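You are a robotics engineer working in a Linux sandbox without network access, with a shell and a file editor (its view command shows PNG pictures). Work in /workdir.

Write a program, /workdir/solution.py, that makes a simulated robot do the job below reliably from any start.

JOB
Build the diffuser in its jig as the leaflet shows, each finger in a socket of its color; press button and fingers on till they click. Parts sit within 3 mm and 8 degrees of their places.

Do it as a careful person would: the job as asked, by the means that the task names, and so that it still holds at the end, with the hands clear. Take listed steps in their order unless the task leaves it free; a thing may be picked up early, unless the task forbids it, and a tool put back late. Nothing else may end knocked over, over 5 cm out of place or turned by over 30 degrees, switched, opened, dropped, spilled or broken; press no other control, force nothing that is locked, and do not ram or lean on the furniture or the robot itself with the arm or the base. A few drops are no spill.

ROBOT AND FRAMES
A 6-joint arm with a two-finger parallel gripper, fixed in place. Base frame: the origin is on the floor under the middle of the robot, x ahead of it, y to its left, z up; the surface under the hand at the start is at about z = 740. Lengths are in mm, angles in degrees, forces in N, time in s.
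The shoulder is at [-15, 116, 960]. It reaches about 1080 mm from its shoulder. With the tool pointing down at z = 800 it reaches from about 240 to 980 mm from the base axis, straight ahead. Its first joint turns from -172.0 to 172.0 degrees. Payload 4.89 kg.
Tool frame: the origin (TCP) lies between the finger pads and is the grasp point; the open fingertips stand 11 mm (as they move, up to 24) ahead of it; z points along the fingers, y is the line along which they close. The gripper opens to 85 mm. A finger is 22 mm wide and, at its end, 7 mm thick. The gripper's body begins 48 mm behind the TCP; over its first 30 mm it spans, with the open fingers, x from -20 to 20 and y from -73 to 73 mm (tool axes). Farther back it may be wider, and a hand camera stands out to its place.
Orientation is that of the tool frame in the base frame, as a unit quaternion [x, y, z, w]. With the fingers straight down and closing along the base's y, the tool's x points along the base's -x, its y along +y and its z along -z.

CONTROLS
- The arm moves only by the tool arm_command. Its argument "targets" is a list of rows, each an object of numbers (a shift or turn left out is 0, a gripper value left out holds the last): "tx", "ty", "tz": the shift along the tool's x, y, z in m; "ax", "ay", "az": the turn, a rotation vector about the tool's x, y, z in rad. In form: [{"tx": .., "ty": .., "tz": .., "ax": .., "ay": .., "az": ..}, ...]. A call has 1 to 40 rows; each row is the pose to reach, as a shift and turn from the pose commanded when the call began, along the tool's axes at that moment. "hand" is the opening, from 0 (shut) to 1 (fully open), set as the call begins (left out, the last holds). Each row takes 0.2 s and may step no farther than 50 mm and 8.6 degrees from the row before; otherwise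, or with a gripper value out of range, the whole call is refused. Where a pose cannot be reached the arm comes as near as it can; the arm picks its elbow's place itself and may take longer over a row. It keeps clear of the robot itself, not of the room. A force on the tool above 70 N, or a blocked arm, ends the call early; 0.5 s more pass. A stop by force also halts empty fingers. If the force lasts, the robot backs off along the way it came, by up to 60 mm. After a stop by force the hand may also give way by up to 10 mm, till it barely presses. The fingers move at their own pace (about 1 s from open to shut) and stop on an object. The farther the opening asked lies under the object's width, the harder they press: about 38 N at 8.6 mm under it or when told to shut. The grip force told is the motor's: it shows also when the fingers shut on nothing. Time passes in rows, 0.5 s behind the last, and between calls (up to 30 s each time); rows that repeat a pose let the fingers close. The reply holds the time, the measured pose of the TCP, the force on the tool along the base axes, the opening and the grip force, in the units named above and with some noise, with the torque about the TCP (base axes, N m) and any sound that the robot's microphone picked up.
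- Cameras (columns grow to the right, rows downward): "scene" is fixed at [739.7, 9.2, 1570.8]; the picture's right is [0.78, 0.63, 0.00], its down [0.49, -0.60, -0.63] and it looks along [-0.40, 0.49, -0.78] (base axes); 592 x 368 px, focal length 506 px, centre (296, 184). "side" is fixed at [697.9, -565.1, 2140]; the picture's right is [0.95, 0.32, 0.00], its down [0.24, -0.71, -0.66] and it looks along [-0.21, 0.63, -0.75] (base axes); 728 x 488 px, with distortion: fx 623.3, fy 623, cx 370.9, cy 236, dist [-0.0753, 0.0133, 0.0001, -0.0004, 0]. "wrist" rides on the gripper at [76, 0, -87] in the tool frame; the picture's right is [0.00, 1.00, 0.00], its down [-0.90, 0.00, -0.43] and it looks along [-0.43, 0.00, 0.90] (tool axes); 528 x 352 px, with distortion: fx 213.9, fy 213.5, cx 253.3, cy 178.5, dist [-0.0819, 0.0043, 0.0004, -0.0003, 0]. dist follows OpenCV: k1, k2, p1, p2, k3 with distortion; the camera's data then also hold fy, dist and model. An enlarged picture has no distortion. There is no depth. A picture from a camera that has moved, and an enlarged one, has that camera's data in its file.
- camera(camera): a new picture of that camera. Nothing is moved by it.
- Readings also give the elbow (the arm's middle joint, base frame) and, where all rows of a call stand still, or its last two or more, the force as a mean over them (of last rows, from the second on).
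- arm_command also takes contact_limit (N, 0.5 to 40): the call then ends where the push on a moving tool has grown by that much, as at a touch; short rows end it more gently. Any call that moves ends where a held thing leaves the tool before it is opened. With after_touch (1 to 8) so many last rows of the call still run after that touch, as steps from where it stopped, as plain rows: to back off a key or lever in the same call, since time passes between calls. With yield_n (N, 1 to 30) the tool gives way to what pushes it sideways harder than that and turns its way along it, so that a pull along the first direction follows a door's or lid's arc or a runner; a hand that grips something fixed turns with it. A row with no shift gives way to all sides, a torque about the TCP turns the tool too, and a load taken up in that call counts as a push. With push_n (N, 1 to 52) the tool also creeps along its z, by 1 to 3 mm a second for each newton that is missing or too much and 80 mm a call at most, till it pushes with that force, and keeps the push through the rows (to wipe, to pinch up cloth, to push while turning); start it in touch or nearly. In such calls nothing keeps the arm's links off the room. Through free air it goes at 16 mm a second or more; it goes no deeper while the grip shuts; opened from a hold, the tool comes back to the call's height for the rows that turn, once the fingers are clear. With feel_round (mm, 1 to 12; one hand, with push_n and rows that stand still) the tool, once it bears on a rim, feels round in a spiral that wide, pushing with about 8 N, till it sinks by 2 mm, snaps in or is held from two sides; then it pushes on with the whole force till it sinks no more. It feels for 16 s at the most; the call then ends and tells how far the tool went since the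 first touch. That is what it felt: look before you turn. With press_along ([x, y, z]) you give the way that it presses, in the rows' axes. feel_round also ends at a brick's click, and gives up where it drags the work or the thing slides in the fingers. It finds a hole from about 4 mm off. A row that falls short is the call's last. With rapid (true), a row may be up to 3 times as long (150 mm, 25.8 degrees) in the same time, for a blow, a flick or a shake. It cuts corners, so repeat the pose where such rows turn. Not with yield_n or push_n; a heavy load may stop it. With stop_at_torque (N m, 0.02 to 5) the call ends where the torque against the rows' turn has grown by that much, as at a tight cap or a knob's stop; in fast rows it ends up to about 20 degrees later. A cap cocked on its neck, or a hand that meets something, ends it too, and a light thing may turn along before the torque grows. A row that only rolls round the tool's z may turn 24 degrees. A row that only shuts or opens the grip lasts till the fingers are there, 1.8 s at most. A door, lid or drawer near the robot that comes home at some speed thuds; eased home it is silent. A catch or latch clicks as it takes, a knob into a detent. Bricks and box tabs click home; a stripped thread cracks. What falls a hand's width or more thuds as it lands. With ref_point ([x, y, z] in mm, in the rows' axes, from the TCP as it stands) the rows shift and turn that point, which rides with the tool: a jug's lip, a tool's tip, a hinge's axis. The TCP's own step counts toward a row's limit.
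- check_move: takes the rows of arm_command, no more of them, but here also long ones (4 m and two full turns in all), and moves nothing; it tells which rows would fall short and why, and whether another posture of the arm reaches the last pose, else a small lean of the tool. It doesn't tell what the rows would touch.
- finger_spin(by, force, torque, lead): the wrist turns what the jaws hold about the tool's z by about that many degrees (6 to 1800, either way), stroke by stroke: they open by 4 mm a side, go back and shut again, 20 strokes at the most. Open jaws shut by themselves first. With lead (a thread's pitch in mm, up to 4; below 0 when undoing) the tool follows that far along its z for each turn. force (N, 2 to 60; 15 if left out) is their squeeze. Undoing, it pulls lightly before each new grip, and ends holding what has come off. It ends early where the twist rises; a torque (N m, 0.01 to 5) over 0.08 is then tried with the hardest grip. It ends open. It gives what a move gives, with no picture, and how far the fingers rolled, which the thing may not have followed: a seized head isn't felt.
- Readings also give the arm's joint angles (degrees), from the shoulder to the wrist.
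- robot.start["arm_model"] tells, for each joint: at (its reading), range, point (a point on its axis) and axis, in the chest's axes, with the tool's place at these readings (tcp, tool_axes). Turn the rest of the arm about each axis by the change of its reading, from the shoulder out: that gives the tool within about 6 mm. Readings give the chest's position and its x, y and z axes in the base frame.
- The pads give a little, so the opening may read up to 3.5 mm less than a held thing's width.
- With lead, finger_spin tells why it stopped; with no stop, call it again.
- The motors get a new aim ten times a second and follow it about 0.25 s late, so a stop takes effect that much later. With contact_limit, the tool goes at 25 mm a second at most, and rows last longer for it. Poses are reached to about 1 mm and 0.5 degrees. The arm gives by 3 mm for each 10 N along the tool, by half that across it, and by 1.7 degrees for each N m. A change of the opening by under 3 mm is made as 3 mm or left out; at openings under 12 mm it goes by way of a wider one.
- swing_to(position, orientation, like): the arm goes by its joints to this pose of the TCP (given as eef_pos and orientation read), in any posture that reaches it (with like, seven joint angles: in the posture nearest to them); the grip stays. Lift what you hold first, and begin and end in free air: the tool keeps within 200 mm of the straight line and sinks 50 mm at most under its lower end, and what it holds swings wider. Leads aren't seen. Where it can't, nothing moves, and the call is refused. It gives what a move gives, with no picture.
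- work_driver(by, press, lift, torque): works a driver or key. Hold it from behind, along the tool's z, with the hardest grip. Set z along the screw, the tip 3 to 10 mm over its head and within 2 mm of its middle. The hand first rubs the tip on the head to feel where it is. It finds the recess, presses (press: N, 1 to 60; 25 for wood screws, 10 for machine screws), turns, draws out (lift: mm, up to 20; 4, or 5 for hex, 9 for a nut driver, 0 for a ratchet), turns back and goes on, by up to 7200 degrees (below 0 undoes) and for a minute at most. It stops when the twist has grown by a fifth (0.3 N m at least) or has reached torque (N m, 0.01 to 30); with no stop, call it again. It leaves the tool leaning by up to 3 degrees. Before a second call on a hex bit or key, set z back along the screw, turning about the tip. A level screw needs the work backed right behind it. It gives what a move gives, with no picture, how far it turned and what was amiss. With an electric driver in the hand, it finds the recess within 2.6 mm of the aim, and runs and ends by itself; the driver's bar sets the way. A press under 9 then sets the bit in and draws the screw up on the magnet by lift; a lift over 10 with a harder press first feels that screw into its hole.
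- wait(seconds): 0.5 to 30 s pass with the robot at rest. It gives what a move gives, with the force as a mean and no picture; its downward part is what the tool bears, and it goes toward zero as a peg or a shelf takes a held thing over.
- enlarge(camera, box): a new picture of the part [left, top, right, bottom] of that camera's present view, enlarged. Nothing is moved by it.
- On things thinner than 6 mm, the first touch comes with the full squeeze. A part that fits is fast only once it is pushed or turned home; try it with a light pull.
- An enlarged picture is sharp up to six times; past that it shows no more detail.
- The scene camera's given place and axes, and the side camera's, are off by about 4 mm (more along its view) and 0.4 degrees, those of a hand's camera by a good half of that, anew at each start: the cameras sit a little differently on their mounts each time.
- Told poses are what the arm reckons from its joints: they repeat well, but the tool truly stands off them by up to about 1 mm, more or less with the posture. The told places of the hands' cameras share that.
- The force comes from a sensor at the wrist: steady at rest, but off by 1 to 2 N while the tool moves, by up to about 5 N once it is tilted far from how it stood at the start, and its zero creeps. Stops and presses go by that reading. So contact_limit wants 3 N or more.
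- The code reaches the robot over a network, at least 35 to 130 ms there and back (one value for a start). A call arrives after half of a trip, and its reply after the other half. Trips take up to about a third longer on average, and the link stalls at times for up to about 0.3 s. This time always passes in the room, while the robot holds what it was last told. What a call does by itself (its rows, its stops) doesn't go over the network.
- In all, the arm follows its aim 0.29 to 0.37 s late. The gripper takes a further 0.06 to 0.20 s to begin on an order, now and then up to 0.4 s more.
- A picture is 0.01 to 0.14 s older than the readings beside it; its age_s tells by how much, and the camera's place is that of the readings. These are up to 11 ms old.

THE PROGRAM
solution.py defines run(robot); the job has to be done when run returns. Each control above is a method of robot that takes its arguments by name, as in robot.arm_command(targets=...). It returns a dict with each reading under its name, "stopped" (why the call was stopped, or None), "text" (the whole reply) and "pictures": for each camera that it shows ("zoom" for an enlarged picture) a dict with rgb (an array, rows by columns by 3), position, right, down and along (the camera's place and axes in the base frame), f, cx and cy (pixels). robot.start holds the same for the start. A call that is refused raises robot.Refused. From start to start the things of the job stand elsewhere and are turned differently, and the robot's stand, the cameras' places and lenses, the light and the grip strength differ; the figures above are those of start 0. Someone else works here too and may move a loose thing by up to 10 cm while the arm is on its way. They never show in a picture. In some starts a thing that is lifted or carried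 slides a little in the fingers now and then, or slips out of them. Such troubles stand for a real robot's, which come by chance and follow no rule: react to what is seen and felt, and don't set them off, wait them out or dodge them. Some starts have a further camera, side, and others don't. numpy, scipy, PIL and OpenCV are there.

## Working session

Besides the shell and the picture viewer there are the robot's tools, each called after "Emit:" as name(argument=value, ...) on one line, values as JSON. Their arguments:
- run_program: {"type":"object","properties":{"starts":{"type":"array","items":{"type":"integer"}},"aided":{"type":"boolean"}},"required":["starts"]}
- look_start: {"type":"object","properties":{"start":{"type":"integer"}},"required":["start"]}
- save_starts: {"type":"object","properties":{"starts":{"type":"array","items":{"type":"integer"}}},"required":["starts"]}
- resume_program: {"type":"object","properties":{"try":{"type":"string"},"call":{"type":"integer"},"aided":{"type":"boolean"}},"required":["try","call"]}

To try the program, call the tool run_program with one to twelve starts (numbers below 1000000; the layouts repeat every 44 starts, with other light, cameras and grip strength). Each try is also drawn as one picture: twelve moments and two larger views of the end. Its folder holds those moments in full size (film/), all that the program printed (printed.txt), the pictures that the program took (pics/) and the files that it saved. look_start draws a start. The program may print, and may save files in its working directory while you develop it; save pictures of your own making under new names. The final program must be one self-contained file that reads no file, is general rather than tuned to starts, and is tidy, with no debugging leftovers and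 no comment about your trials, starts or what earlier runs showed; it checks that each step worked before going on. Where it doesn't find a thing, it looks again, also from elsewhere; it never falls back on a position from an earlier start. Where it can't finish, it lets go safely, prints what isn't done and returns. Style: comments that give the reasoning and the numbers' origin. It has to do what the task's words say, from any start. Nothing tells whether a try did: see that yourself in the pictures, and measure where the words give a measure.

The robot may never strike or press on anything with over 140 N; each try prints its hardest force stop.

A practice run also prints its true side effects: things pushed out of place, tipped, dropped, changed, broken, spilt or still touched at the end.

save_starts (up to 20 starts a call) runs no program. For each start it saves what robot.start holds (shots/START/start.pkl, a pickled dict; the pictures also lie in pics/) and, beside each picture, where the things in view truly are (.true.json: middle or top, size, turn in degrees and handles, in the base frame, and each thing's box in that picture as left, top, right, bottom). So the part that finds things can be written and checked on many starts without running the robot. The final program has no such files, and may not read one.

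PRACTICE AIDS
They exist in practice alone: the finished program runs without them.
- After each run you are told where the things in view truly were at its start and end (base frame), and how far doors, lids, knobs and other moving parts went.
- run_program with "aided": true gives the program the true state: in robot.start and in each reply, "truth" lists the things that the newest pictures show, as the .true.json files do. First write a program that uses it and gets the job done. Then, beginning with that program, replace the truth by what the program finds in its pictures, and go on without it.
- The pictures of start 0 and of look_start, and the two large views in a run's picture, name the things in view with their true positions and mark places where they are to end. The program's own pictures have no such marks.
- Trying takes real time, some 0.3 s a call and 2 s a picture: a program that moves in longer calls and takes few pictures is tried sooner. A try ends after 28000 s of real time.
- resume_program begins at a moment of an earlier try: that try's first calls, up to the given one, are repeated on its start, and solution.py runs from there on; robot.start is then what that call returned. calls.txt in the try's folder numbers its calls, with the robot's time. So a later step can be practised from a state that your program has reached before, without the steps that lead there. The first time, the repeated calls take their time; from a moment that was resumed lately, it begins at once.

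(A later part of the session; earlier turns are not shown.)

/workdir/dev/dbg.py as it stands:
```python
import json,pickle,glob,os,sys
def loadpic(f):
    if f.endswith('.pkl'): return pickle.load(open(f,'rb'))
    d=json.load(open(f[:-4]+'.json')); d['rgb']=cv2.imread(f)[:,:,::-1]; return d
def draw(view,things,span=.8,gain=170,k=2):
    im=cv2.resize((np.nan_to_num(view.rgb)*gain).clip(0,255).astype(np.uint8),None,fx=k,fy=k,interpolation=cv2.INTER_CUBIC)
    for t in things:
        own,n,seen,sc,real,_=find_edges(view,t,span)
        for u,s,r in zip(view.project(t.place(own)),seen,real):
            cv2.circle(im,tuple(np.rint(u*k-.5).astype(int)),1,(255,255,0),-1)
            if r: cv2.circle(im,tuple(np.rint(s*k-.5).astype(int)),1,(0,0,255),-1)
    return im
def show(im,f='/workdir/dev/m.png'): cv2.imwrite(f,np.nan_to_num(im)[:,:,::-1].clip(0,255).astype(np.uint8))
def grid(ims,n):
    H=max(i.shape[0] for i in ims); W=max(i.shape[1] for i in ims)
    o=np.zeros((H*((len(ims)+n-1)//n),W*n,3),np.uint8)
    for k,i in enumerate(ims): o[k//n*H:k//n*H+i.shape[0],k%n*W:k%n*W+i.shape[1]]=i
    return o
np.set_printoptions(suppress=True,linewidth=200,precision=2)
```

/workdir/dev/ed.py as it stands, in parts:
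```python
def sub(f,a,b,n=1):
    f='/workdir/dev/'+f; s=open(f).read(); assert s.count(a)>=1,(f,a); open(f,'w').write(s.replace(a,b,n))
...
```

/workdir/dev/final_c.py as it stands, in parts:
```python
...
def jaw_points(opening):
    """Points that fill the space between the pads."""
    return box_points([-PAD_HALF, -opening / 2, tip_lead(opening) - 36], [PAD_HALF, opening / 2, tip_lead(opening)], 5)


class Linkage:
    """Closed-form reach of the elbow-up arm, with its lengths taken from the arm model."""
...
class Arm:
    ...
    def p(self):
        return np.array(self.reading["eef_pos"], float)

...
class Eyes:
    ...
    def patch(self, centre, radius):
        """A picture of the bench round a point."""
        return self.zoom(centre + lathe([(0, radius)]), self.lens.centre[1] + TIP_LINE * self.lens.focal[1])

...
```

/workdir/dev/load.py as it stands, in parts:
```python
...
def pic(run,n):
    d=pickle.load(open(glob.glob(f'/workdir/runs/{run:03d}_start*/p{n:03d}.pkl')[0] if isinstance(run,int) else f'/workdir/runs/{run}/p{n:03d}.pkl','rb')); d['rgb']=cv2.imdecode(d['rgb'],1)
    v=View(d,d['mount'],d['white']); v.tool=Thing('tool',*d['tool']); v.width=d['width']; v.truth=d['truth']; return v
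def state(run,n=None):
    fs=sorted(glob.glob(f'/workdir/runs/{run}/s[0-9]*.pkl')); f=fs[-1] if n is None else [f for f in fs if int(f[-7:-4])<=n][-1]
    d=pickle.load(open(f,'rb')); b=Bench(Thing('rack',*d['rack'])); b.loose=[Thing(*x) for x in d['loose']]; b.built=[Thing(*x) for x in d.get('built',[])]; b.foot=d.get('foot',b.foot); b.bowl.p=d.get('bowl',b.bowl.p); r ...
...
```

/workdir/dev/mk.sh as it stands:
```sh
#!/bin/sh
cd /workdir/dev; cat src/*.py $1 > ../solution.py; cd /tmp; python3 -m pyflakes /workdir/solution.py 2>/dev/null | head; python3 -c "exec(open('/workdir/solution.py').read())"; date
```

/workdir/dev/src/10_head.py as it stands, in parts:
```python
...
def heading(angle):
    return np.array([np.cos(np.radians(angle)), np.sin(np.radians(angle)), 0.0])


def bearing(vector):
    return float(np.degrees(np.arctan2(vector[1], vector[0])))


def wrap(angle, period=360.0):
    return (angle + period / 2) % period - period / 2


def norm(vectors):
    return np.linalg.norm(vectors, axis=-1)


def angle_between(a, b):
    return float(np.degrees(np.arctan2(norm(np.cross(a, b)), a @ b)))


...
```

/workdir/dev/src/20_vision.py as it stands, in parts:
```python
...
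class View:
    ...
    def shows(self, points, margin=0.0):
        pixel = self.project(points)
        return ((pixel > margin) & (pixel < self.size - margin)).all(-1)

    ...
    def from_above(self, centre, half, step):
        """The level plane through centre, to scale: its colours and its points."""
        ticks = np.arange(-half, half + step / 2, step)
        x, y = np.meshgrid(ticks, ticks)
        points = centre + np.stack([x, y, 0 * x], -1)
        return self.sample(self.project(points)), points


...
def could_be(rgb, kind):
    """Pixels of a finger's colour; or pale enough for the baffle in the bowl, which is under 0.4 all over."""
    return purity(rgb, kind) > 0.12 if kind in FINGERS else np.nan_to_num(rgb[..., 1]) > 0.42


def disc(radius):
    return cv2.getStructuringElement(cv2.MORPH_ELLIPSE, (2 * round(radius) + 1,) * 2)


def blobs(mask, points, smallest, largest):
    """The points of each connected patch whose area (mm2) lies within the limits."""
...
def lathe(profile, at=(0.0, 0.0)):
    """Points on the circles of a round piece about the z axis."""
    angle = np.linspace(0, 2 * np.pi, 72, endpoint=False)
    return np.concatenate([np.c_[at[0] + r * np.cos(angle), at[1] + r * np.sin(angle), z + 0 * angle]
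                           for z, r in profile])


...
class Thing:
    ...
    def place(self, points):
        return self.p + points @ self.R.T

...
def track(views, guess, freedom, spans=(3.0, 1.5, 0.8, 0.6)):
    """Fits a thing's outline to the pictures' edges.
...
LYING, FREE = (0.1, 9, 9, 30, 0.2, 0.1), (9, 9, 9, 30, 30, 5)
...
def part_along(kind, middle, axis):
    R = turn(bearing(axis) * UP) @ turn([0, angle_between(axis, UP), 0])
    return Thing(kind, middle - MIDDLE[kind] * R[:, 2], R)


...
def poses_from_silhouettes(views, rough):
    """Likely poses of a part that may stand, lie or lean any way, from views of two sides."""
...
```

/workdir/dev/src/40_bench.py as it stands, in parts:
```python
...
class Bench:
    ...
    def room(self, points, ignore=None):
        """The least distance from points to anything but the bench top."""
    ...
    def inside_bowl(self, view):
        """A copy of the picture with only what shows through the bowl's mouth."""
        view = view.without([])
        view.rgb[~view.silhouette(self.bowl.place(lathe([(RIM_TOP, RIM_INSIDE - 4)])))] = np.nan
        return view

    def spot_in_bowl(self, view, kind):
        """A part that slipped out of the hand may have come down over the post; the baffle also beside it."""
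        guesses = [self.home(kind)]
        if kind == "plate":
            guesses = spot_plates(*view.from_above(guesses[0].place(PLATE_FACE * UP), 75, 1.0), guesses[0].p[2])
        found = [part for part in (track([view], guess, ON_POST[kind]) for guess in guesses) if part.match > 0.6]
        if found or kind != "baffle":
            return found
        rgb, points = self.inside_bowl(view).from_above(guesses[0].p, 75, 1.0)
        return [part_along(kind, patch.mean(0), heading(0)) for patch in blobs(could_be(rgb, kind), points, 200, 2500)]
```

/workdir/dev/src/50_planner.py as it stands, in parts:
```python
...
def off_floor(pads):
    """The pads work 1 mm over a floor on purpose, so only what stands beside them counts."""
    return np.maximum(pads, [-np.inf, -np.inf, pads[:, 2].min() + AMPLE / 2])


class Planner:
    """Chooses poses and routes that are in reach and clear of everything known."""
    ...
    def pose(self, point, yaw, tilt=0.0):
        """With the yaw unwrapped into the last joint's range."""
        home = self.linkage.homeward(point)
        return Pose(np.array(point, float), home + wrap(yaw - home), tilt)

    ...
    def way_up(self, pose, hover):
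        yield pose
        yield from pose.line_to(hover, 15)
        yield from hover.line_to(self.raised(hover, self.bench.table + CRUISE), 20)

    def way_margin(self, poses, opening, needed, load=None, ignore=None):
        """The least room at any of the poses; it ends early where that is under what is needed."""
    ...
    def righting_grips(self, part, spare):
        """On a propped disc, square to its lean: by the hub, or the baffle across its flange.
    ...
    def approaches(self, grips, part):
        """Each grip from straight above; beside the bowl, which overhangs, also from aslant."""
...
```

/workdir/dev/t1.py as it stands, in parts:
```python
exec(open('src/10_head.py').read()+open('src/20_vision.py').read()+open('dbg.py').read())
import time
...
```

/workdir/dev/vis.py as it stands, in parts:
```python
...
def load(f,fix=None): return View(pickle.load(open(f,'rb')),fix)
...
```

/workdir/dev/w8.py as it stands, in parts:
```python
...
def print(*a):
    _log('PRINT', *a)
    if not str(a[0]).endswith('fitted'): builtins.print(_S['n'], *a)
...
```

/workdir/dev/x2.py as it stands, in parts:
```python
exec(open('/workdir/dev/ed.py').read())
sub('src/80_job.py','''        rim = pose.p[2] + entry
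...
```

```bash
cd /workdir/dev; cat src/80_job.py; cat wrap.py; cat drop2.py; cat t41.py
```

```text
# ------------------------------------------------------------------ the job

PRESS = 26.0        # N; button and fingers click home at under 20
# Where to try next if a part meets the rim of its hole, in the hand's axes: along the pads
# first, since they fix the other direction. The chamfers take in 1.5 mm to each side.
NUDGES = [(0, 0), (2, 0), (-2, 0), (0, 2), (0, -2), (4, 0), (-4, 0)]
# A peg that stops this far under the rim is in its hole; the chamfer alone gives 1.5 mm.
PEG_IN = 2.8


class Job(Worker):
    """The leaflet's steps."""

    def build(self):
        self.persist(self.find_station)
        self.persist(self.find_leaflet)
        for place in self.bench.station.place(np.array(SURVEY)):
            self.survey(place)
        self.persist(self.look_into_bowl)
        while kind := self.bench.next_kind():
            self.persist(self.fit_finger if kind in FINGERS else self.fit_on_post, kind)
            print(f"{NAMES[kind]} fitted")
        self.persist(self.inspect)

    def persist(self, step, *arguments):
        for _ in range(10):
            try:
                self.put_back()
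                return step(*arguments)
            except Setback as setback:
                print(f"trying again: {setback}")
                if self.bench:
                    self.bench.mirages.clear()      # what was passed over gets a second look
        raise GiveUp("a step failed ten times")

    def put_back(self):
        """Frees the hand: a finger that was taken upright goes into the rack, all else on the bench."""
        if self.held and self.held.kind in FINGERS and not self.grip.shifting and abs(upright_tilt(self.held)) < 20:
            with contextlib.suppress(Setback):
                self.stand_in_rack()
        if self.held:
            self.set_aside()

    def withdraw(self):
        self.put_back()
        front = self.bench.station.place(np.array([0.0, -230.0, 280.0]))
        self.travel(self.planner.pose(front, self.arm.pose.yaw))

    def undone(self):
        """The names of the parts that are not fitted."""
        return [NAMES[kind] for kind in ORDER for _ in range(self.bench.missing(kind) if self.bench else 1)]

    # -- mating

    def mate(self, point, yaws, entry, depth, aside=None):
        """Lowers the held part, upright, toward point till it is so deep in its mate.

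        yaws gives the hand's possible headings. The rim is met entry mm over point. A part
        may have slid in the pads unseen, so after a miss the height of the rim is felt on
        the bare top, aside from the hole.
        """
        def plan():
            poses = (self.planner.holding(self.held, point, yaw, upright_tilt(self.held)) for yaw in yaws())
            pose = self.planner.choose(poses, lambda pose, needed: self.planner.working_margin(
                pose.shifted(PEG * UP), self.arm.opening + RELEASE, needed, self.bench.bowl if entry > 30 else None))
            if pose is None:
                raise Setback(f"there is no room to fit the {NAMES[self.held.kind]}")
            return pose

        # From 30 mm up the camera sees a finger clear of its socket's ring, which has the same colour.
        self.travel(plan().shifted((entry + 30) * UP))
        self.see_in_hand()
        pose = plan()
        if self.held.carried_by(pose).lean > 5:
            raise Setback(f"the {NAMES[self.held.kind]} has turned in the fingers")
        shifts = [along * heading(pose.yaw) + across * heading(pose.yaw + 90) for along, across in NUDGES]
        if aside is not None:
            shifts[1:1] = [aside, shifts[0]]
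        rim = pose.p[2] + entry
        clear = rim + PEG
        for shift in shifts:
            stop = self.touch_down(pose.shifted(shift), clear)
            if shift is aside:
                rim = stop
            elif stop < rim - depth:
                return
            clear = max(rim, stop) + PEG + 3        # the peg may have been all the way in
            self.arm.slide(level(self.arm.pose.p, clear))
        self.arm.slide(self.arm.pose.p + HOVER * UP)
        raise Setback(f"the {NAMES[self.held.kind]} did not go in")

    def touch_down(self, aim, height):
        """From a height over aim down to a light touch. Gives the height of the stop."""
        arm, ready = self.arm, aim.at(level(aim.p, height))
        arm.send(arm.pose.line_to(ready, 8) + [ready] * 2)
        arm.centre_on(aim.p)
        self.check_grip()
        arm.feel(level(arm.pose.p, aim.p[2] - 10), TOUCH, 2)
        self.check_grip()
        return arm.p[2]

    def press(self):
        """Presses on in steps of about 5 N till it clicks, and takes the load off again."""
        arm, start = self.arm, self.arm.pose.p
        for depth in np.arange(2.5, 23, 2.5):
            if arm.clicked or arm.force[2] > PRESS:
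                break
            arm.slide(start - depth * UP, 1.3)
            self.check_grip()
        arm.slide(level(start, arm.p[2]), 3)

    def press_home(self, home):
        """Presses on a part's top with the shut fingertips, where the pads' friction was not enough."""
        arm, top = self.arm, home.place((SOLIDS[home.kind][-1][1] + tip_lead(0)) * UP)
        arm.set_hand(0)
        yaws = self.yaws_near_home(bearing(home.p - self.bench.bowl.p) + np.arange(0, 360, 90))
        self.bench.loose = [part for part in self.bench.loose if norm(part.p - home.p) > 10]
        pose = self.planner.choose((self.planner.pose(top, yaw) for yaw in yaws),
                                   lambda pose, needed: self.planner.working_margin(pose, 0, needed))
        self.travel(pose and pose.shifted(30 * UP))
        arm.clicked = False
        if abs(self.touch_down(pose, top[2] + HOVER) - top[2]) < 5:
            self.press()
        is_down = abs(arm.p[2] - top[2]) < 3.5
        arm.slide(arm.pose.p + 30 * UP)
        if not (arm.clicked or is_down):
            raise Setback(f"the {NAMES[home.kind]} does not click home")

    def true_up(self):
        """Turns the plate back to its heading by the finger that has just clicked in.

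        The bowl turns easily in the jig, so every finger can leave it a degree or two off.
        """
        arm, centre = self.arm, self.bench.fitted("plate")[0].p
        spoke = self.held.carried_by(arm.tool).p - centre
        error = np.clip(wrap(bearing(spoke) - bearing(self.bench.home("plate").R[:, 0]), 60), -12, 12)
        if abs(error) > 1.5:
            goal = Pose(centre + turn(-error * UP) @ (arm.pose.p - centre), arm.pose.yaw - error, arm.pose.tilt)
            arm.send(arm.pose.line_to(goal, 1) + [goal] * 2)

    def yaws_near_home(self, angles):
        home = self.arm.linkage.homeward(self.bench.bowl.p)
        return sorted(angles, key=lambda angle: abs(wrap(angle - home)))

    # -- checking

    def confirm(self, home):
        """Counts a part as fitted only once it is seen at its place."""
        self.bench.built.append(home)       # the hand has to keep off it already
        try:
            view = self.look_into_bowl()
            if home.kind in FINGERS:
                there = socket_filled(view, self.bench.built[-1])
            else:
                seen = track([view], home, ON_POST[home.kind])
                there = seen.match > 0.4 and sits_at(seen, home)
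            if not there:
                raise Setback(f"the {NAMES[home.kind]} is not at its place")
        except Setback:
            self.lost_at = self.bench.built.pop().p
            raise

    def inspect(self):
        view, bench = self.look_into_bowl(), self.bench
        whole = all(socket_filled(view, bench.socket(index)) for index in range(6))
        if not (whole and sits_at(bench.fitted("plate")[0], bench.home("plate"))):
            raise GiveUp("the finished diffuser does not look like the leaflet's")

    # -- the steps

    def fit_on_post(self, kind):
        """Baffle, plate and button are all taken by the hub and lowered over the post."""
        part, arm = self.locate(kind), self.arm
        home, entry = self.bench.home(kind), POST_TOP - SEAT[kind]

        def yaws():
            if kind != "plate":
                return self.yaws_near_home(arm.linkage.homeward(home.p) + np.arange(0, 360, 30))
            first = arm.pose.yaw + bearing(home.R[:, 0]) - bearing(self.held.carried_by(arm.pose).R[:, 0])
            return self.yaws_near_home(first + np.arange(0, 360, 120))

        arm.clicked = False
        if sits_at(part, home):
            self.bench.loose.remove(part)
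        else:
            if not self.take(part):
                raise Setback(f"the {NAMES[kind]} first had to be freed or turned over")
            self.mate(home.p, yaws, entry, max(entry - 10, 4))
            if kind == "button":
                self.press()
            self.let_go(entry + 20)
        self.lost_at = home.p
        if kind == "button" and not arm.clicked:
            self.press_home(home)
        self.lost_at = None
        self.confirm(home)

    def fit_finger(self, colour):
        """Takes a finger through as many stages as it needs: into the open, the rack, a socket."""
        def effort(finger):
            """One that is on the plate or the rack is in the others' way."""
            grip = self.planner.choose_grip(finger)
            return grip is None, -self.bench.floor_at(finger.middle), bool(grip and grip.shifting)

        for _ in range(8):
            finger = self.locate(colour, effort)
            if socket := self.bench.socket_under(finger):
                self.press_home(socket)
                return self.confirm(socket)
            if self.take(finger):
                if abs(upright_tilt(self.held)) <= 3:
                    return self.plug_in()
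                self.stand_in_rack()
        raise Setback("the finger would not stand in the rack")

    def stand_in_rack(self):
        """A leaning pad's corner meets the rack first; the finger drops the last 3 mm by itself."""
        bench, planner, colour, tilt = self.bench, self.planner, self.held.kind, upright_tilt(self.held)
        holes = [hole for hole in bench.holes
                 if all(distance_to(part, hole) > 30 for part in bench.loose if part.middle[2] > hole[2])]
        options = ((hole, self.arm.pose.yaw + turned)
                   for turned in sorted(range(-180, 180, 15), key=abs) for hole in holes)
        best = planner.choose(options, lambda option, needed: planner.working_margin(
            planner.holding(self.held, option[0] + 14 * UP, option[1], tilt), self.arm.opening + RELEASE, needed),
            SCANT + 6, AMPLE + 6)
        if best is None:
            raise Setback("there is no room at the rack")
        hole, yaw = best
        inward = level(bench.rack.p - hole, 0)
        self.mate(hole, lambda: [yaw], PEG, PEG_IN, 14 * inward / norm(inward))
        bench.loose.append(Thing(colour, hole, np.eye(3)))
        self.let_go(45)

    def plug_in(self):
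        """The pads close along the circle of sockets, where they pass between the neighbours."""
        bench, arm, colour = self.bench, self.arm, self.held.kind

        def next_socket():
            """Where something lies on the plate, the socket farthest from it."""
            socket = max(bench.open_sockets(colour),
                         key=lambda socket: min([50] + [distance_to(part, socket.p) for part in bench.loose]))
            outward = bearing(socket.p - bench.bowl.p)
            return socket, outward, self.yaws_near_home([outward, outward + 180])

        self.look_into_bowl(self.planner.pose(bench.bowl.p, next_socket()[2][0]).yaw)
        socket, outward, yaws = next_socket()
        arm.clicked = False
        self.mate(socket.p, lambda: yaws, PEG, PEG_IN, 10 * heading(outward))
        self.press()
        if arm.clicked:
            self.true_up()
        self.let_go(45)
        self.lost_at = socket.p
        if not arm.clicked:
            self.press_home(socket)
        self.lost_at = None
        self.confirm(socket)


def run(robot):
    job = Job(robot)
    try:
        job.build()
    except (Setback, GiveUp, robot.Refused) as reason:
        print(f"Stopped: {reason}. Not fitted: {', '.join(job.undone()) or 'nothing'}.")
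    try:
        if job.bench:
            job.withdraw()
    except (Setback, GiveUp, robot.Refused) as reason:
        print(f"Could not withdraw: {reason}.")


# ---- development logging only
import pickle, builtins, traceback
np.set_printoptions(suppress=True, precision=2, linewidth=250)
_LOG = open('log.txt', 'w'); _S = {'n': 0, 'truth': [], 'job': None, 'pic': None}
def _log(*a):
    j = _S['job']; builtins.print(f"[{_S['n']:3d} {j.arm.reading['time'] if j else 0:6.1f}]", *a, file=_LOG, flush=True)
def print(*a):
    _log('PRINT', *a)
    if not str(a[0]).endswith('fitted'): builtins.print(_S['n'], *a)
class _Robot:
    def __init__(s, r): s.r = r; s.start = r.start; s.Refused = r.Refused
    def __getattr__(s, name):
        def call(**kw):
            r = getattr(s.r, name)(**kw); _S['n'] += 1
            if r.get('pictures'):
                _S['truth'] = r.get('truth', []); pic = list(r['pictures'].values())[0]; j = _S['job']
                pickle.dump(dict(pic, position=pic['position'] - np.mean(j.eyes.offsets + [pic['position'] - j.arm.tool.place(CAMERA_AT)], 0), rgb=cv2.imencode('.png', np.asarray(pic['rgb']))[1], tool=(j.arm.tool.p, j.arm.tool.R), width=j.arm.width, held=j.held and (j.held.kind, j.held.p, j.held.R), mount=j.eyes.mount, white=j.eyes.white, truth=_S['truth']), open(f"p{_S['n']:03d}.pkl", 'wb'))
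            if name == 'arm_command':
                extra = [l[:110] for l in r['text'].splitlines() if l.split(':')[0] not in ('time', 'eef_pos', 'orientation', 'contact_force', 'mean force', 'moment', 'gripper_width', 'finger_force', 'joint angles', 'elbow', 'chest position', 'chest axes') and not l.startswith('joints allow')]
                extra = [e for e in extra if not e.startswith('stops so far')]
                if extra or len(kw) > 1 or _S.get('all'): _log('    .', {k: round(v, 2) for k, v in kw.items() if k != 'targets'}, r['eef_pos'], 'F', r['contact_force'], 'w', r['gripper_width'], r['finger_force'], [e.split(':')[0] if 'changed by' in e else e for e in extra])
            return r
        return call
def _fmt(x):
    if isinstance(x, Thing): return f"<{x.kind} {x.p} ax{x.axis} x{bearing(x.R[:,0]):.0f} m{x.match:.2f}>"
    if isinstance(x, Pose): return f"P({x.p} {x.yaw:.0f} {x.tilt:.1f})"
    if isinstance(x, Grip): return f"G({_fmt(x.pose)} open {x.opening:.0f} {'shift' if x.shifting else ''} {'TIGHT' if x.tight else ''} {x.stroke} way {(x.hover.p - x.pose.p).round()})"
    return '' if callable(x) or isinstance(x, View) else str(x)
_NAME = dict(NAMES, button='center button')
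def _truth(t):
    mid = t.place(UP * {'pink': 13.8, 'teal': 8.35, 'baffle': 12.5, 'plate': 11, 'button': 8.7, 'bowl': 56}[t.kind])
    c = [x for x in _S['truth'] if x['name'] == _NAME.get(t.kind, 'diffuser bowl')]
    if not c: return ''
    x = min(c, key=lambda x: norm(mid - x['centre'])); return f"true-own {(x['centre'] - mid).round(1)} tilt {x['tilt']} yaw {x['yaw']}"
def _wrap(cls, name, after=None):
    f = getattr(cls, name)
    def g(self, *a, **k):
        if not after: _log(name, *map(_fmt, a))
        r = f(self, *a, **k)
        if after: after(self, r, *a)
        return r
    setattr(cls, name, g)
for _n in ('take', 'roll', 'pick', 'set_aside', 'survey', 'let_go', 'search', 'study'): _wrap(Worker, _n)
for _n in ('fit_on_post', 'fit_finger', 'stand_in_rack', 'plug_in', 'press_home', 'true_up', 'touch_down'): _wrap(Job, _n)
_track = track
def track(views, guess, freedom, *a, **k):
    t = _track(views, guess, freedom, *a, **k)
    if guess.kind != 'hole': _log('  track', _fmt(t), 'd', guess.own(t.p).round(1), 'dax', (t.axis @ guess.R)[:2], _truth(t))
    return t
def _state(self, r, *a):
    b = self.bench; _log('  loose', [(p.kind, *b.station.own(p.middle)[:2].round().astype(int).tolist()) for p in b.loose])
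    pickle.dump(dict(args=a, rack=(b.rack.p, b.rack.R), bowl=b.bowl.p, foot=b.foot, loose=[(p.kind, p.p, p.R) for p in b.loose], built=[(p.kind, p.p, p.R) for p in b.built]), open(f"s{_S['n']:03d}.pkl", 'wb'))
_wrap(Worker, 'scan', _state)
_wrap(Bench, 'update_jig', lambda s, r, v: _state(_S['job'], r))
_wrap(Bench, 'find_leaflet', lambda s, r, v: _log('foot', s.foot))
_wrap(Eyes, 'calibrate', lambda s, r, *a: _log('calib', s.mount, _fmt(r[0]), r[1], s.white))
_wrap(Arm, 'centre_on', lambda s, r, p: _log('    centred', (s.p - p)[:2]))
_sf = socket_filled
def socket_filled(view, home):
    r = _sf(view, home); m = [float(np.nanmedian(tone(view.sample(view.project(home.place(lathe([(0, radius)])))[None]), home.kind))) for radius in (1.0, SOCKET_RING - 1)]
    _S.setdefault('sf', []).append(round(m[0] / m[1], 2))
    if r or m[0] / m[1] > .25: _log('  mouth/ring', round(m[0] / m[1], 2), r, _truth(home))
    return r
_roll = Worker.roll
def _roll2(self, g):
    _S['all'] = 1
    try: _roll(self, g)
    finally: _S['all'] = 0
Worker.roll = _roll2
_press = Job.press
def _press2(self):
    _S['all'] = 1
    try: _press(self)
    finally: _S['all'] = 0
Job.press = _press2
_init = Job.__init__
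def _init2(self, robot):
    _init(self, robot); _S['job'] = self
Job.__init__ = _init2
_run = run
def run(robot):
    try: _run(_Robot(robot))
    except Exception: builtins.print(traceback.format_exc()[-1200:])
    _log('ratios', sorted(_S.get('sf', [])))


# ---- development only: deliberate drops with a leaning hand; the job ends after STOP_AFTER
import random as _random
_travel = Worker.travel
_D = {'rng': None, 'n': {}}
def _travel2(self, goal):
    if _D['rng'] is None: _D['rng'] = _random.Random(int(np.asarray(self.robot.start['pictures']['wrist']['rgb']).sum()))
    rng = _D['rng']
    if self.held and goal is not None and self.held.kind in DROP_KINDS and _D['n'].get(self.held.kind, 0) < DROP_MAX and not self.grip.shifting:
        corners = self.planner.route(self.arm.pose, goal, self.arm.opening, self.held)
        poses, last = [], self.arm.pose
        for corner in corners:
            if norm(corner.p - last.p) + abs(corner.yaw - last.yaw) + abs(corner.tilt - last.tilt) > 0.5:
                poses += last.line_to(corner, 25) + [corner]; last = corner
        k = rng.randrange(min(3, len(poses) - 1), len(poses)); _D['n'][self.held.kind] = _D['n'].get(self.held.kind, 0) + 1
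        self.arm.send(poses[:k] + [poses[k - 1]]); self.check_grip()
        for _ in range(9):
            g = Pose(self.arm.pose.p + 10 * UP, self.arm.pose.yaw, rng.uniform(*DROP_TILT))
            if self.planner.way_margin(self.arm.pose.line_to(g), self.arm.opening, 5, self.held) > 5:
                self.arm.send(self.arm.pose.line_to(g) + [g]); break
        w = self.arm.opening; lost = self.held.carried_by(self.arm.tool)
        builtins.print(_S['n'], 'DROP', lost.kind, self.bench.station.own(lost.p).round(), 'tilt', round(angle_between(lost.axis, UP)))
        _log('DROP', lost.kind, self.bench.station.own(lost.p).round())
        self.arm.set_hand(w + 6); self.arm.set_hand(0); self.arm.opening = w; self.check_grip()
    return _travel(self, goal)
Worker.travel = _travel2
_take = Worker.take
def _take2(self, part):
    if not part.upright: builtins.print(_S['n'], 'toppled', part.kind, self.bench.station.own(part.middle).round(), round(angle_between(part.axis, UP)), 'm', round(part.match, 2))
    return _take(self, part)
Worker.take = _take2
def _build(self):
    self.persist(self.find_station); self.persist(self.find_leaflet)
    for place in self.bench.station.place(np.array(SURVEY)): self.survey(place)
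    self.persist(self.look_into_bowl)
    while self.bench.missing(STOP_AFTER):
        kind = self.bench.next_kind(); self.persist(self.fit_on_post, kind); print(f"{NAMES[kind]} fitted")
Job.build = _build

_persist = Job.persist
def _persist2(self, step, *a):
    lost = [0]
    def step2(*a):
        try: return step(*a)
        except Setback as s:
            lost[0] = lost[0] + 1 if str(s).startswith('no ') else 0
            if lost[0] >= 2: raise GiveUp('DEV ' + str(s))
            raise
    for _ in range(2):
        try: return _persist(self, step2, *a)
        except GiveUp as g:
            if 'ten times' not in str(g): raise
    raise GiveUp('twenty')
Job.persist = _persist2
exec(open('/workdir/dev/load.py').read())
ims=[]
for run,n0 in (('045_start2027',66),('045_start2050',45),('045_start2041',48),('045_start500',48)):
    fs=[int(f[-7:-4]) for f in sorted(glob.glob(f'/workdir/runs/{run}/p[0-9]*.pkl'))]; fs=[n for n in fs if n>n0][:12]
    b=state(run,fs[0]); b.loose=[p for p in b.loose if p.kind!='baffle']; v=pic(run,fs[0]); t=[x for x in v.truth if x['name']=='air baffle'][0]; c=np.array(t['centre'])
    r=b.spot_in_bowl(v,'baffle'); print(run,t['tilt'],[(p.middle-c).round() for p in r])
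    if not r: continue
    o=[pic(run,n) for n in fs[1:]]; o=[w for w in o if w.shows(c,30)]; w=min(o,key=lambda w:abs(angle_between(w.p-c,v.p-c)-26)); print(' angle',angle_between(w.p-c,v.p-c))
    views=[b.inside_bowl(x) for x in (v,w)]; t0=time.time()
    G=poses_from_silhouettes(views,r[0]); F=[track(views,g,FREE) for g in G]; print(' time',time.time()-t0)
    for g,f in zip(G,F): print('   ',(g.middle-c).round(),round(g.lean),'->',(f.middle-c).round(1),round(f.lean),round(f.match,2))
    f=max(F,key=lambda f:f.match); ims+=[draw(x,[f],k=1) for x in views]
    s=pickle.load(open('/workdir/shots/2027/start.pkl','rb')); pl=Planner(Linkage(s),b); b.loose.append(f); g=pl.choose_grip(f)
    print('  grip',g and (g.pose.tilt,round(g.pose.yaw-bearing(f.axis)),g.opening,round(g.swing),g.tight,round(pl.grip_margin(f,g,-9),1)))
show(grid(ims,4))
```

```bash
cd /workdir/dev; cat load.py; cat w7.py | tail -8; cat chk.py; cat ed.py; ./mk.sh; python3 t41.py
```

```text
import glob
for _f in sorted(glob.glob('/workdir/dev/src/*.py'))+['/workdir/dev/dbg.py']: exec(compile(open(_f).read(),_f,'exec'))
import time
def truth_of(i):
    th={}
    for f in glob.glob(f'/workdir/shots/{i}/pics/*.true.json'):
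        for t in json.load(open(f))['things']: th[(t['name'],tuple(t['centre']))]=t
    return list(th.values())
KIND={v:k for k,v in NAMES.items()}; KIND['center button']='button'
def true_thing(t):
    k=KIND[t['name']]; c=np.array(t['centre'],float)
    if k in FINGERS:
        mid=(FINGER_TOP[k]-8)/2
        if t['tilt']<30: return Thing(k,c-mid*UP,np.eye(3))
        a=t['yaw']+TIPOFF; return lying_finger(k,c-mid*heading(a),a,740.)
    return Thing(k,level(c,740),turn((t['yaw']+30)*UP))
TIPOFF=0
def bowl_of(th):
    for n,o in (('diffuser bowl',[0,0,0]),('lamp lens',[277,-97,0]),('red gift box lid flap',[6,333,0])):
        for t in th:
            if t['name']==n: return level(np.array(t['centre'])+o,740)
def scene(i,rng=None):
    s=pickle.load(open(f'/workdir/shots/{i}/start.pkl','rb')); th=truth_of(i); B=bowl_of(th)
    if B is None: B=level({4:(526,626),8:(526,555),9:(456,696),13:(562,590),16:(491,590)}[i],740)
    R=turn(-45*UP); b=Bench(Thing('rack',B-R@JIG_FROM_RACK,R))
    for t in th:
        if t['name'] in KIND:
            t=dict(t)
            if rng is not None: t['yaw']=rng.uniform(0,360)
            b.loose.append(true_thing(t))
    return s,b,Planner(Linkage(s),b)
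def build(b,n):
    b.built=[Thing(k,b.bowl.p+SEAT[k]*UP,turn(225*UP)) for k in ('baffle','plate','button')]
    b.built+=[Thing(socket_colour(k),b.built[1].place(socket_offset(k)+8*UP),np.eye(3)) for k in (0,2,4,1,3,5)[:n]]
def pic(run,n):
    d=pickle.load(open(glob.glob(f'/workdir/runs/{run:03d}_start*/p{n:03d}.pkl')[0] if isinstance(run,int) else f'/workdir/runs/{run}/p{n:03d}.pkl','rb')); d['rgb']=cv2.imdecode(d['rgb'],1)
    v=View(d,d['mount'],d['white']); v.tool=Thing('tool',*d['tool']); v.width=d['width']; v.truth=d['truth']; return v
def state(run,n=None):
    fs=sorted(glob.glob(f'/workdir/runs/{run}/s[0-9]*.pkl')); f=fs[-1] if n is None else [f for f in fs if int(f[-7:-4])<=n][-1]
    d=pickle.load(open(f,'rb')); b=Bench(Thing('rack',*d['rack'])); b.loose=[Thing(*x) for x in d['loose']]; b.built=[Thing(*x) for x in d.get('built',[])]; b.foot=d.get('foot',b.foot); b.bowl.p=d.get('bowl',b.bowl.p); return b
def ortho(v,b,us,vs,h=0,step=1.):
    u,w=np.meshgrid(np.arange(*us,step),np.arange(vs[1],vs[0],-step)); P=b.station.place(np.stack([u,w,0*u+h],-1))
    return (np.nan_to_num(v.sample(v.project(P)))*200).clip(0,255).astype(np.uint8)
def raw(v,g=200): return (np.nan_to_num(v.rgb)*g).clip(0,255).astype(np.uint8)
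            raise
    for _ in range(2):
        try: return _persist(self, step2, *a)
        except GiveUp as g:
            if 'ten times' not in str(g): raise
    raise GiveUp('twenty')
Job.persist = _persist2
DROP_KINDS, DROP_MAX, DROP_TILT, STOP_AFTER = ('baffle', 'plate'), 2, (0, 20), 'plate'
import numpy as np
# start: bowl, baffle, plate(+yaw), button, 3 long, 3 short  (true end values as reported)
D={26:[(421,590),(420,590,809),(420,590,830,-45),(421,590,850),(459,580,842),(410,629,842),(392,562,842),(382,600,836),(448,618,836),(431,551,836)],
27:[(527,696),(527,696,809),(527,697,830,-45),(527,696,850),(499,668,842),(517,735,842),(566,687,842),(489,707,836),(538,658,836),(555,725,836)],
28:[(351,590),(350,590,809),(350,590,830,-46),(350,590,850),(340,628,842),(389,579,842),(321,562,842),(312,600,836),(360,551,836),(379,618,836)],
29:[(492,590),(492,590,809),(492,589,830,-46),(491,590,850),(463,561,842),(482,628,842),(531,579,842),(502,551,836),(521,617,836),(454,600,836)],
30:[(562,590),(563,591,809),(562,591,830,76),(562,590,850),(601,581,842),(534,562,842),(551,629,842),(523,601,836),(590,619,836),(573,552,836)],
31:[(350,590),(351,590,809),(351,590,830,75),(350,590,850),(323,561,842),(390,580,842),(340,628,842),(379,618,836),(312,600,836),(361,551,836)],
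32:[(421,661),(421,661,809),(421,661,830,-165),(421,661,850),(411,699,842),(393,632,842),(460,650,842),(449,689,836),(382,671,836),(432,622,836)],
33:[(421,590),(421,591,809),(421,590,830,-45),(421,590,850),(460,579,842),(393,562,842),(411,628,842),(432,551,836),(450,618,836),(383,600,836)],
34:[(456,555),(457,555,809),(457,554,830,75),(456,555,850),(495,544,842),(446,593,842),(428,526,842),(418,564,836),(485,582,836),(467,516,836)],
35:[(386,696),(386,696,809),(385,696,830,-44),(386,696,850),(358,667,842),(374,734,842),(424,686,842),(396,657,836),(346,705,836),(413,725,836)]}
for k,d in D.items():
    c=complex(*d[0]); e=[abs(complex(*p[:2])-c) for p in d[1:4]]
    for ps,a0 in ((d[4:7],-135),(d[7:],-75)):
        e+=[min(abs(complex(*p[:2])-c-40*np.exp(1j*np.radians(a0+120*j))) for j in range(3)) for p in ps]
    print(k,'worst mm %.1f'%max(e),'plate turn',(d[2][3]+45+60)%120-60,[p[2] for p in d[1:]])
def sub(f,a,b,n=1):
    f='/workdir/dev/'+f; s=open(f).read(); assert s.count(a)>=1,(f,a); open(f,'w').write(s.replace(a,b,n))
def cut(f,a,b,new):
    f='/workdir/dev/'+f; s=open(f).read(); i=s.index(a); j=s.index(b,i); open(f,'w').write(s[:i]+new+s[j:])
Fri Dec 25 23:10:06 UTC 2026
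045_start2027 130 [array([ 68., -27.,  -9.]), array([-35.,  21.,  -9.]), array([-5.,  2., -9.])]
 angle 25.995217046560743
 time 1.061305046081543
    [ 58. -26. -16.] 106 -> [ 50.6 -27.   -8.9] 105 0.27
    [ 64. -26. -33.] 103 -> [ 56.5 -20.6  -9.1] 106 0.33
    [ 65. -28. -39.] 103 -> [ 57.3 -20.6 -11.3] 106 0.27
    [ 74. -40. -10.] 74 -> [ 65.7 -41.8  -3. ] 75 0.36
    [ 80. -40. -28.] 77 -> [ 78.5 -38.2 -16.7] 75 0.41
    [ 80. -43. -34.] 77 -> [ 78.1 -41.  -22.5] 75 0.34
  grip (-6, 360, 26, 68, False, np.float64(6.2))
045_start2050 43 [array([-8., -1., -0.])]
 angle 25.831524842074046
 time 1.3773486614227295
    [ 0. -1. -0.] 47 -> [ 0.2  0.2 -0.3] 43 0.84
    [-1. -3. -2.] 48 -> [ 0.2  0.2 -0.3] 43 0.85
    [ 0. -2. -0.] 52 -> [ 0.2  0.2 -0.3] 43 0.85
    [-16.  -4. -15.] 133 -> [-14.3  -2.4 -16.7] 138 0.71
    [-17.  -5. -16.] 132 -> [-14.4  -2.4 -16.7] 138 0.7
    [-16.  -5. -14.] 128 -> [-14.4  -2.4 -16.7] 138 0.71
  grip (0, 360, 26, 43, False, np.float64(7.0))
045_start2041 152 [array([ 5.,  0., -6.]), array([-36.,  34.,  -6.])]
 angle 26.185447431207646
 time 1.3746495246887207
    [-1. -2.  2.] 152 -> [ 0.1 -0.9 -0.1] 153 0.87
    [-2. -2.  4.] 152 -> [ 0.1 -0.9 -0.1] 153 0.86
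    [-0. -2.  3.] 163 -> [ 0.1 -0.9 -0.1] 153 0.87
    [ 9. -1. 22.] 28 -> [10.   0.4 19.9] 27 0.59
    [ 8.  1. 23.] 28 -> [10.   0.4 19.9] 27 0.59
    [ 6. -1. 24.] 17 -> [ 9.7  0.4 19.6] 25 0.57
  grip None
045_start500 89 [array([-45.,  29.,   4.]), array([2., 5., 4.])]
 angle 24.796048478282785
 time 1.490957498550415
    [ -78.   26. -199.] 96 -> [ -77.3   25.4 -198.1] 97 0.39
    [ -77.   28. -197.] 98 -> [ -76.9   25.8 -197.6] 100 0.36
    [ -78.   27. -197.] 98 -> [ -75.5   26.  -191.3] 100 0.36
    [ -99.   19. -196.] 84 -> [ -97.4   19.3 -193. ] 82 0.55
    [ -98.   22. -194.] 82 -> [ -98.4   21.1 -196.4] 81 0.48
    [-100.   24. -194.] 82 -> [ -98.    23.1 -192.8] 81 0.51
  grip None
```

```bash
cd /workdir/dev; python3 - <<'E'
exec(open('/workdir/dev/ed.py').read())
sub('src/40_bench.py',"""        rgb, points = self.inside_bowl(view).from_above(guesses[0].p, 75, 1.0)
        return [part_along(kind, patch.mean(0), heading(0)) for patch in blobs(could_be(rgb, kind), points, 200, 2500)]
""","""        rgb, points = self.inside_bowl(view).from_above(guesses[0].p, 75, 1.0)
        pale = ndimage.binary_opening(could_be(rgb, kind), disc(5))     # the ledge and the post are thinner
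        return [part_along(kind, patch.mean(0), heading(0)) for patch in blobs(pale, points, 150, 2500)]
""")
sub('src/20_vision.py','''"""Pixels of a finger's colour; or pale enough for the baffle in the bowl, which is under 0.4 all over."""''','''"""Pixels of a finger's colour; or pale enough for the baffle in the bowl, whose inside is under 0.4."""''')
E
python3 t41.py
```

```text
045_start2027 130 [array([-7.,  2., -9.])]
 angle 25.995217046560743
 time 1.5507934093475342
    [-0.  0. -3.] 141 -> [-0.3  0.8  1.5] 131 0.86
    [0. 3. 5.] 138 -> [-0.3  0.8  1.5] 131 0.85
    [ 1.  0. -3.] 136 -> [-0.3  0.8  1.5] 131 0.85
    [-14.  -1.  14.] 39 -> [-17.    0.1  15.8] 49 0.62
    [-14.   2.  22.] 42 -> [-17.    0.1  15.8] 49 0.62
    [-14.  -0.  12.] 44 -> [-17.    0.1  15.8] 49 0.62
  grip None
045_start2050 43 [array([-10.,  -2.,  -0.])]
 angle 25.831524842074046
 time 1.4581494331359863
    [ 0. -1. -0.] 47 -> [ 0.2  0.2 -0.3] 43 0.85
    [-1. -3. -2.] 48 -> [ 0.2  0.2 -0.3] 43 0.85
    [ 0. -2. -0.] 52 -> [ 0.2  0.2 -0.3] 43 0.85
    [-16.  -4. -15.] 133 -> [-14.3  -2.4 -16.7] 138 0.71
    [-17.  -5. -16.] 132 -> [-14.4  -2.4 -16.7] 138 0.7
    [-16.  -5. -14.] 128 -> [-14.4  -2.4 -16.7] 138 0.71
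  grip (0, 360, 26, 43, False, np.float64(7.0))
045_start2041 152 [array([ 4., -0., -6.])]
 angle 26.185447431207646
 time 1.2937464714050293
    [-1. -2.  2.] 152 -> [ 0.1 -0.9 -0.1] 153 0.87
    [-2. -2.  4.] 152 -> [ 0.1 -0.9 -0.1] 153 0.86
    [-0. -2.  3.] 163 -> [ 0.1 -0.9 -0.1] 153 0.87
    [ 9. -1. 22.] 28 -> [10.   0.4 19.9] 27 0.59
    [ 8.  1. 23.] 28 -> [10.   0.4 19.9] 27 0.59
    [ 6. -1. 24.] 17 -> [ 9.7  0.4 19.6] 25 0.57
  grip None
045_start500 89 [array([1., 2., 4.])]
 angle 24.796048478282785
 time 1.501145362854004
    [-0.  1.  2.] 90 -> [0.7 0.  4.8] 89 0.79
    [-0.  1.  4.] 92 -> [0.8 0.  4.6] 89 0.79
    [ 2. -0.  6.] 88 -> [0.8 0.  4.8] 89 0.78
    [ 7. 21.  2.] 90 -> [ 7.9 20.7  5.6] 91 0.68
    [ 8. 21.  5.] 88 -> [ 8.4 20.5  5. ] 91 0.67
    [10. 20.  5.] 92 -> [ 8.  20.6  5.6] 91 0.69
  grip (0, 360, 22, 62, True, np.float64(1.0))
```

View /workdir/dev/m.png

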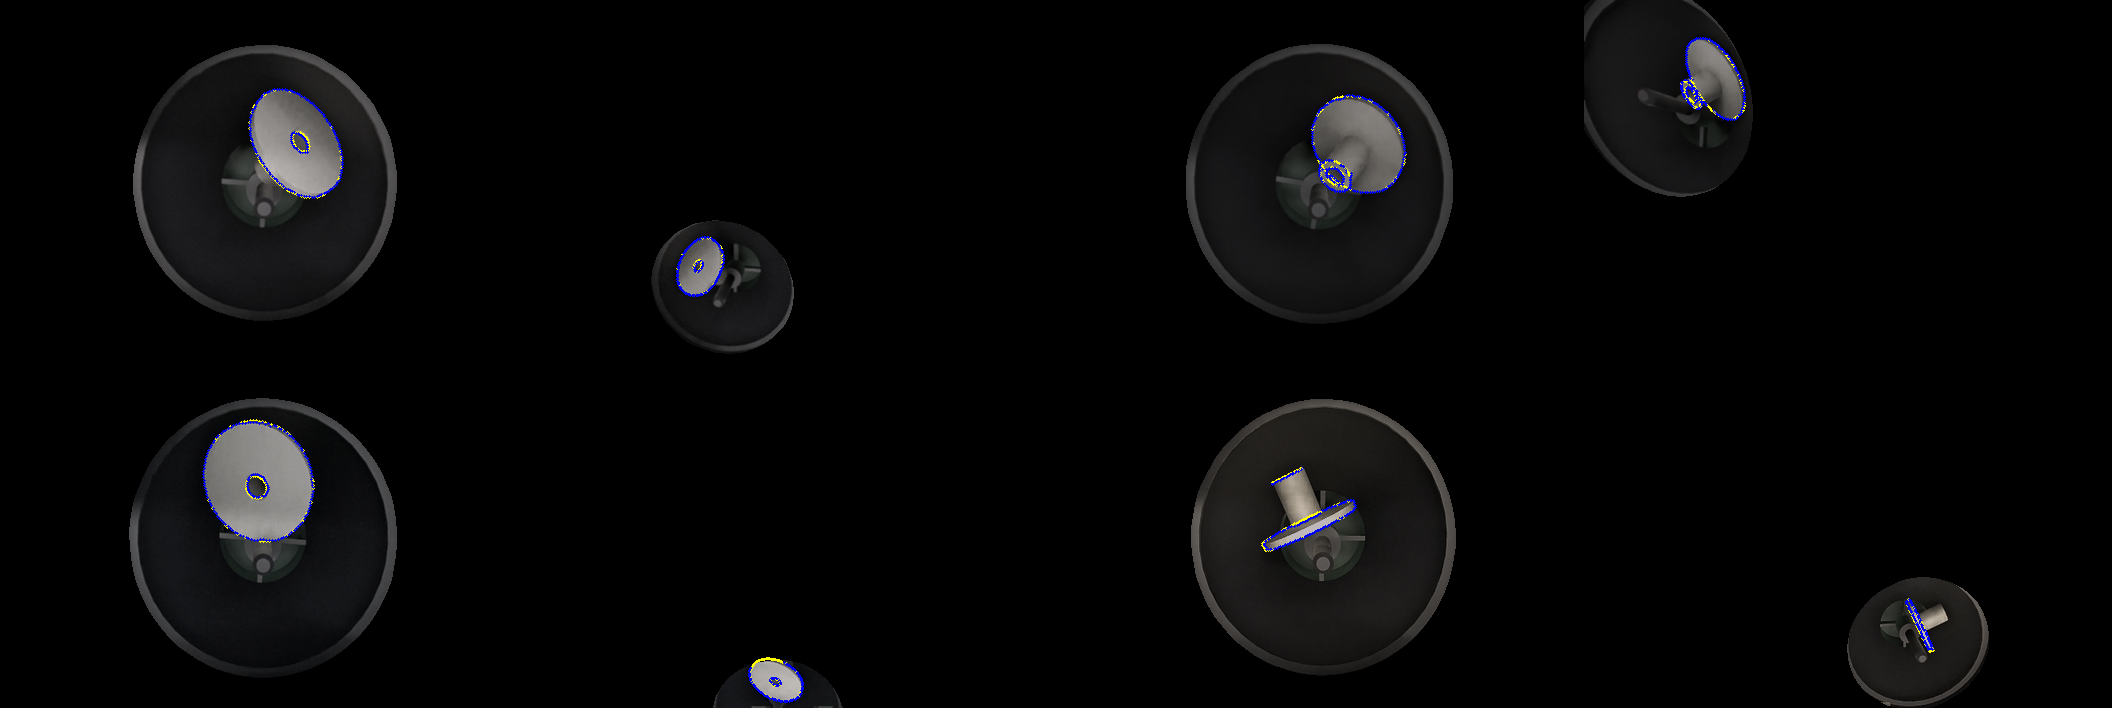

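```bash
cd /workdir/dev; cat > t42.py <<'E'
exec(open('/workdir/dev/load.py').read())
for run,n0 in (('045_start2027',66),('045_start2041',48)):
    fs=[int(f[-7:-4]) for f in sorted(glob.glob(f'/workdir/runs/{run}/p[0-9]*.pkl'))]; fs=[n for n in fs if n>n0][:12]
    b=state(run,fs[0]); b.loose=[p for p in b.loose if p.kind!='baffle']; v=pic(run,fs[0]); t=[x for x in v.truth if x['name']=='air baffle'][0]; c=np.array(t['centre'])
    r=b.spot_in_bowl(v,'baffle')
    o=[pic(run,n) for n in fs[1:]]; o=[w for w in o if w.shows(c,30)]; w=min(o,key=lambda w:abs(angle_between(w.p-c,v.p-c)-26))
    views=[b.inside_bowl(x) for x in (v,w)]
    f=max([track(views,g,FREE) for g in poses_from_silhouettes(views,r[0])],key=lambda f:f.match)
    s=pickle.load(open('/workdir/shots/2027/start.pkl','rb')); pl=Planner(Linkage(s),b); b.loose.append(f)
    o=f.p-b.bowl.p; print(run,'flange centre r,z',norm(o[:2]).round(),o[2].round(),'bearing',round(bearing(o)),'axis bearing',round(bearing(f.axis)),'lean',round(f.lean))
    fl=f.place(lathe([(1.5,24)]))-b.bowl.p; print(' flange edge r,z',[(round(norm(p[:2])),round(p[2])) for p in fl[::6]])
    hb=f.place(lathe([(25,8)]))-b.bowl.p; print(' hub end r,z',[(round(norm(p[:2])),round(p[2])) for p in hb[::12]])
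    res=[]
    for g in pl.approaches(pl.righting_grips(f,6),f):
        m=pl.way_margin(pl.way_up(g.pose,g.hover),g.opening,-99,ignore=f); res.append((round(float(m),1),g.pose.tilt,round(wrap(g.pose.yaw-bearing(f.axis))),round(g.swing),round(float(b.room(off_floor(g.pose.place(jaw_points(g.opening))),f)),1)))
    print(sorted(res,reverse=True)[:10])
    pickle.dump((run,fs[0],f.p,f.R),open(f'/tmp/b_{run}.pkl','wb'))
E
python3 t42.py
```

```text
045_start2027 flange centre r,z 27.0 75.0 bearing -167 axis bearing 2 lean 131
 flange edge r,z [(42, 56), (40, 57), (37, 64), (33, 72), (25, 82), (15, 89), (10, 92), (19, 90), (30, 84), (38, 75), (42, 66), (43, 59)]
 hub end r,z [(14, 52), (11, 55), (6, 61), (5, 64), (12, 62), (16, 56)]
[(0.9, 42, -180, -82, -2.3), (0.9, 42, -180, -82, -2.3), (0.9, -42, 0, 104, -2.3), (0.9, -42, 0, 104, -2.3), (0.6, 48, -180, -88, -1.5), (0.6, 48, -180, -88, -1.5), (0.6, 36, -180, -76, -2.3), (0.6, 36, -180, -76, -2.3), (0.6, -36, 0, 98, -2.3), (0.6, -36, 0, 98, -2.3)]
045_start2041 flange centre r,z 26.0 74.0 bearing -124 axis bearing -173 lean 153
 flange edge r,z [(21, 62), (32, 63), (41, 67), (47, 73), (49, 78), (48, 82), (43, 83), (36, 82), (28, 78), (17, 72), (6, 67), (8, 63)]
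 hub end r,z [(29, 48), (36, 50), (41, 53), (40, 55), (34, 53), (27, 50)]
[(-3.7, 42, 0, 20, -1.8), (-3.7, 42, 0, 20, -1.8), (-3.7, 6, -180, -46, -1.7), (-3.7, 6, -180, -46, -1.7), (-3.7, 0, 0, 62, -1.6), (-3.7, 0, -180, -40, -1.6), (-3.7, -6, 0, 68, -1.7), (-3.7, -6, 0, 68, -1.7), (-3.7, -42, -180, 2, -1.8), (-3.7, -42, -180, 2, -1.8)]
```

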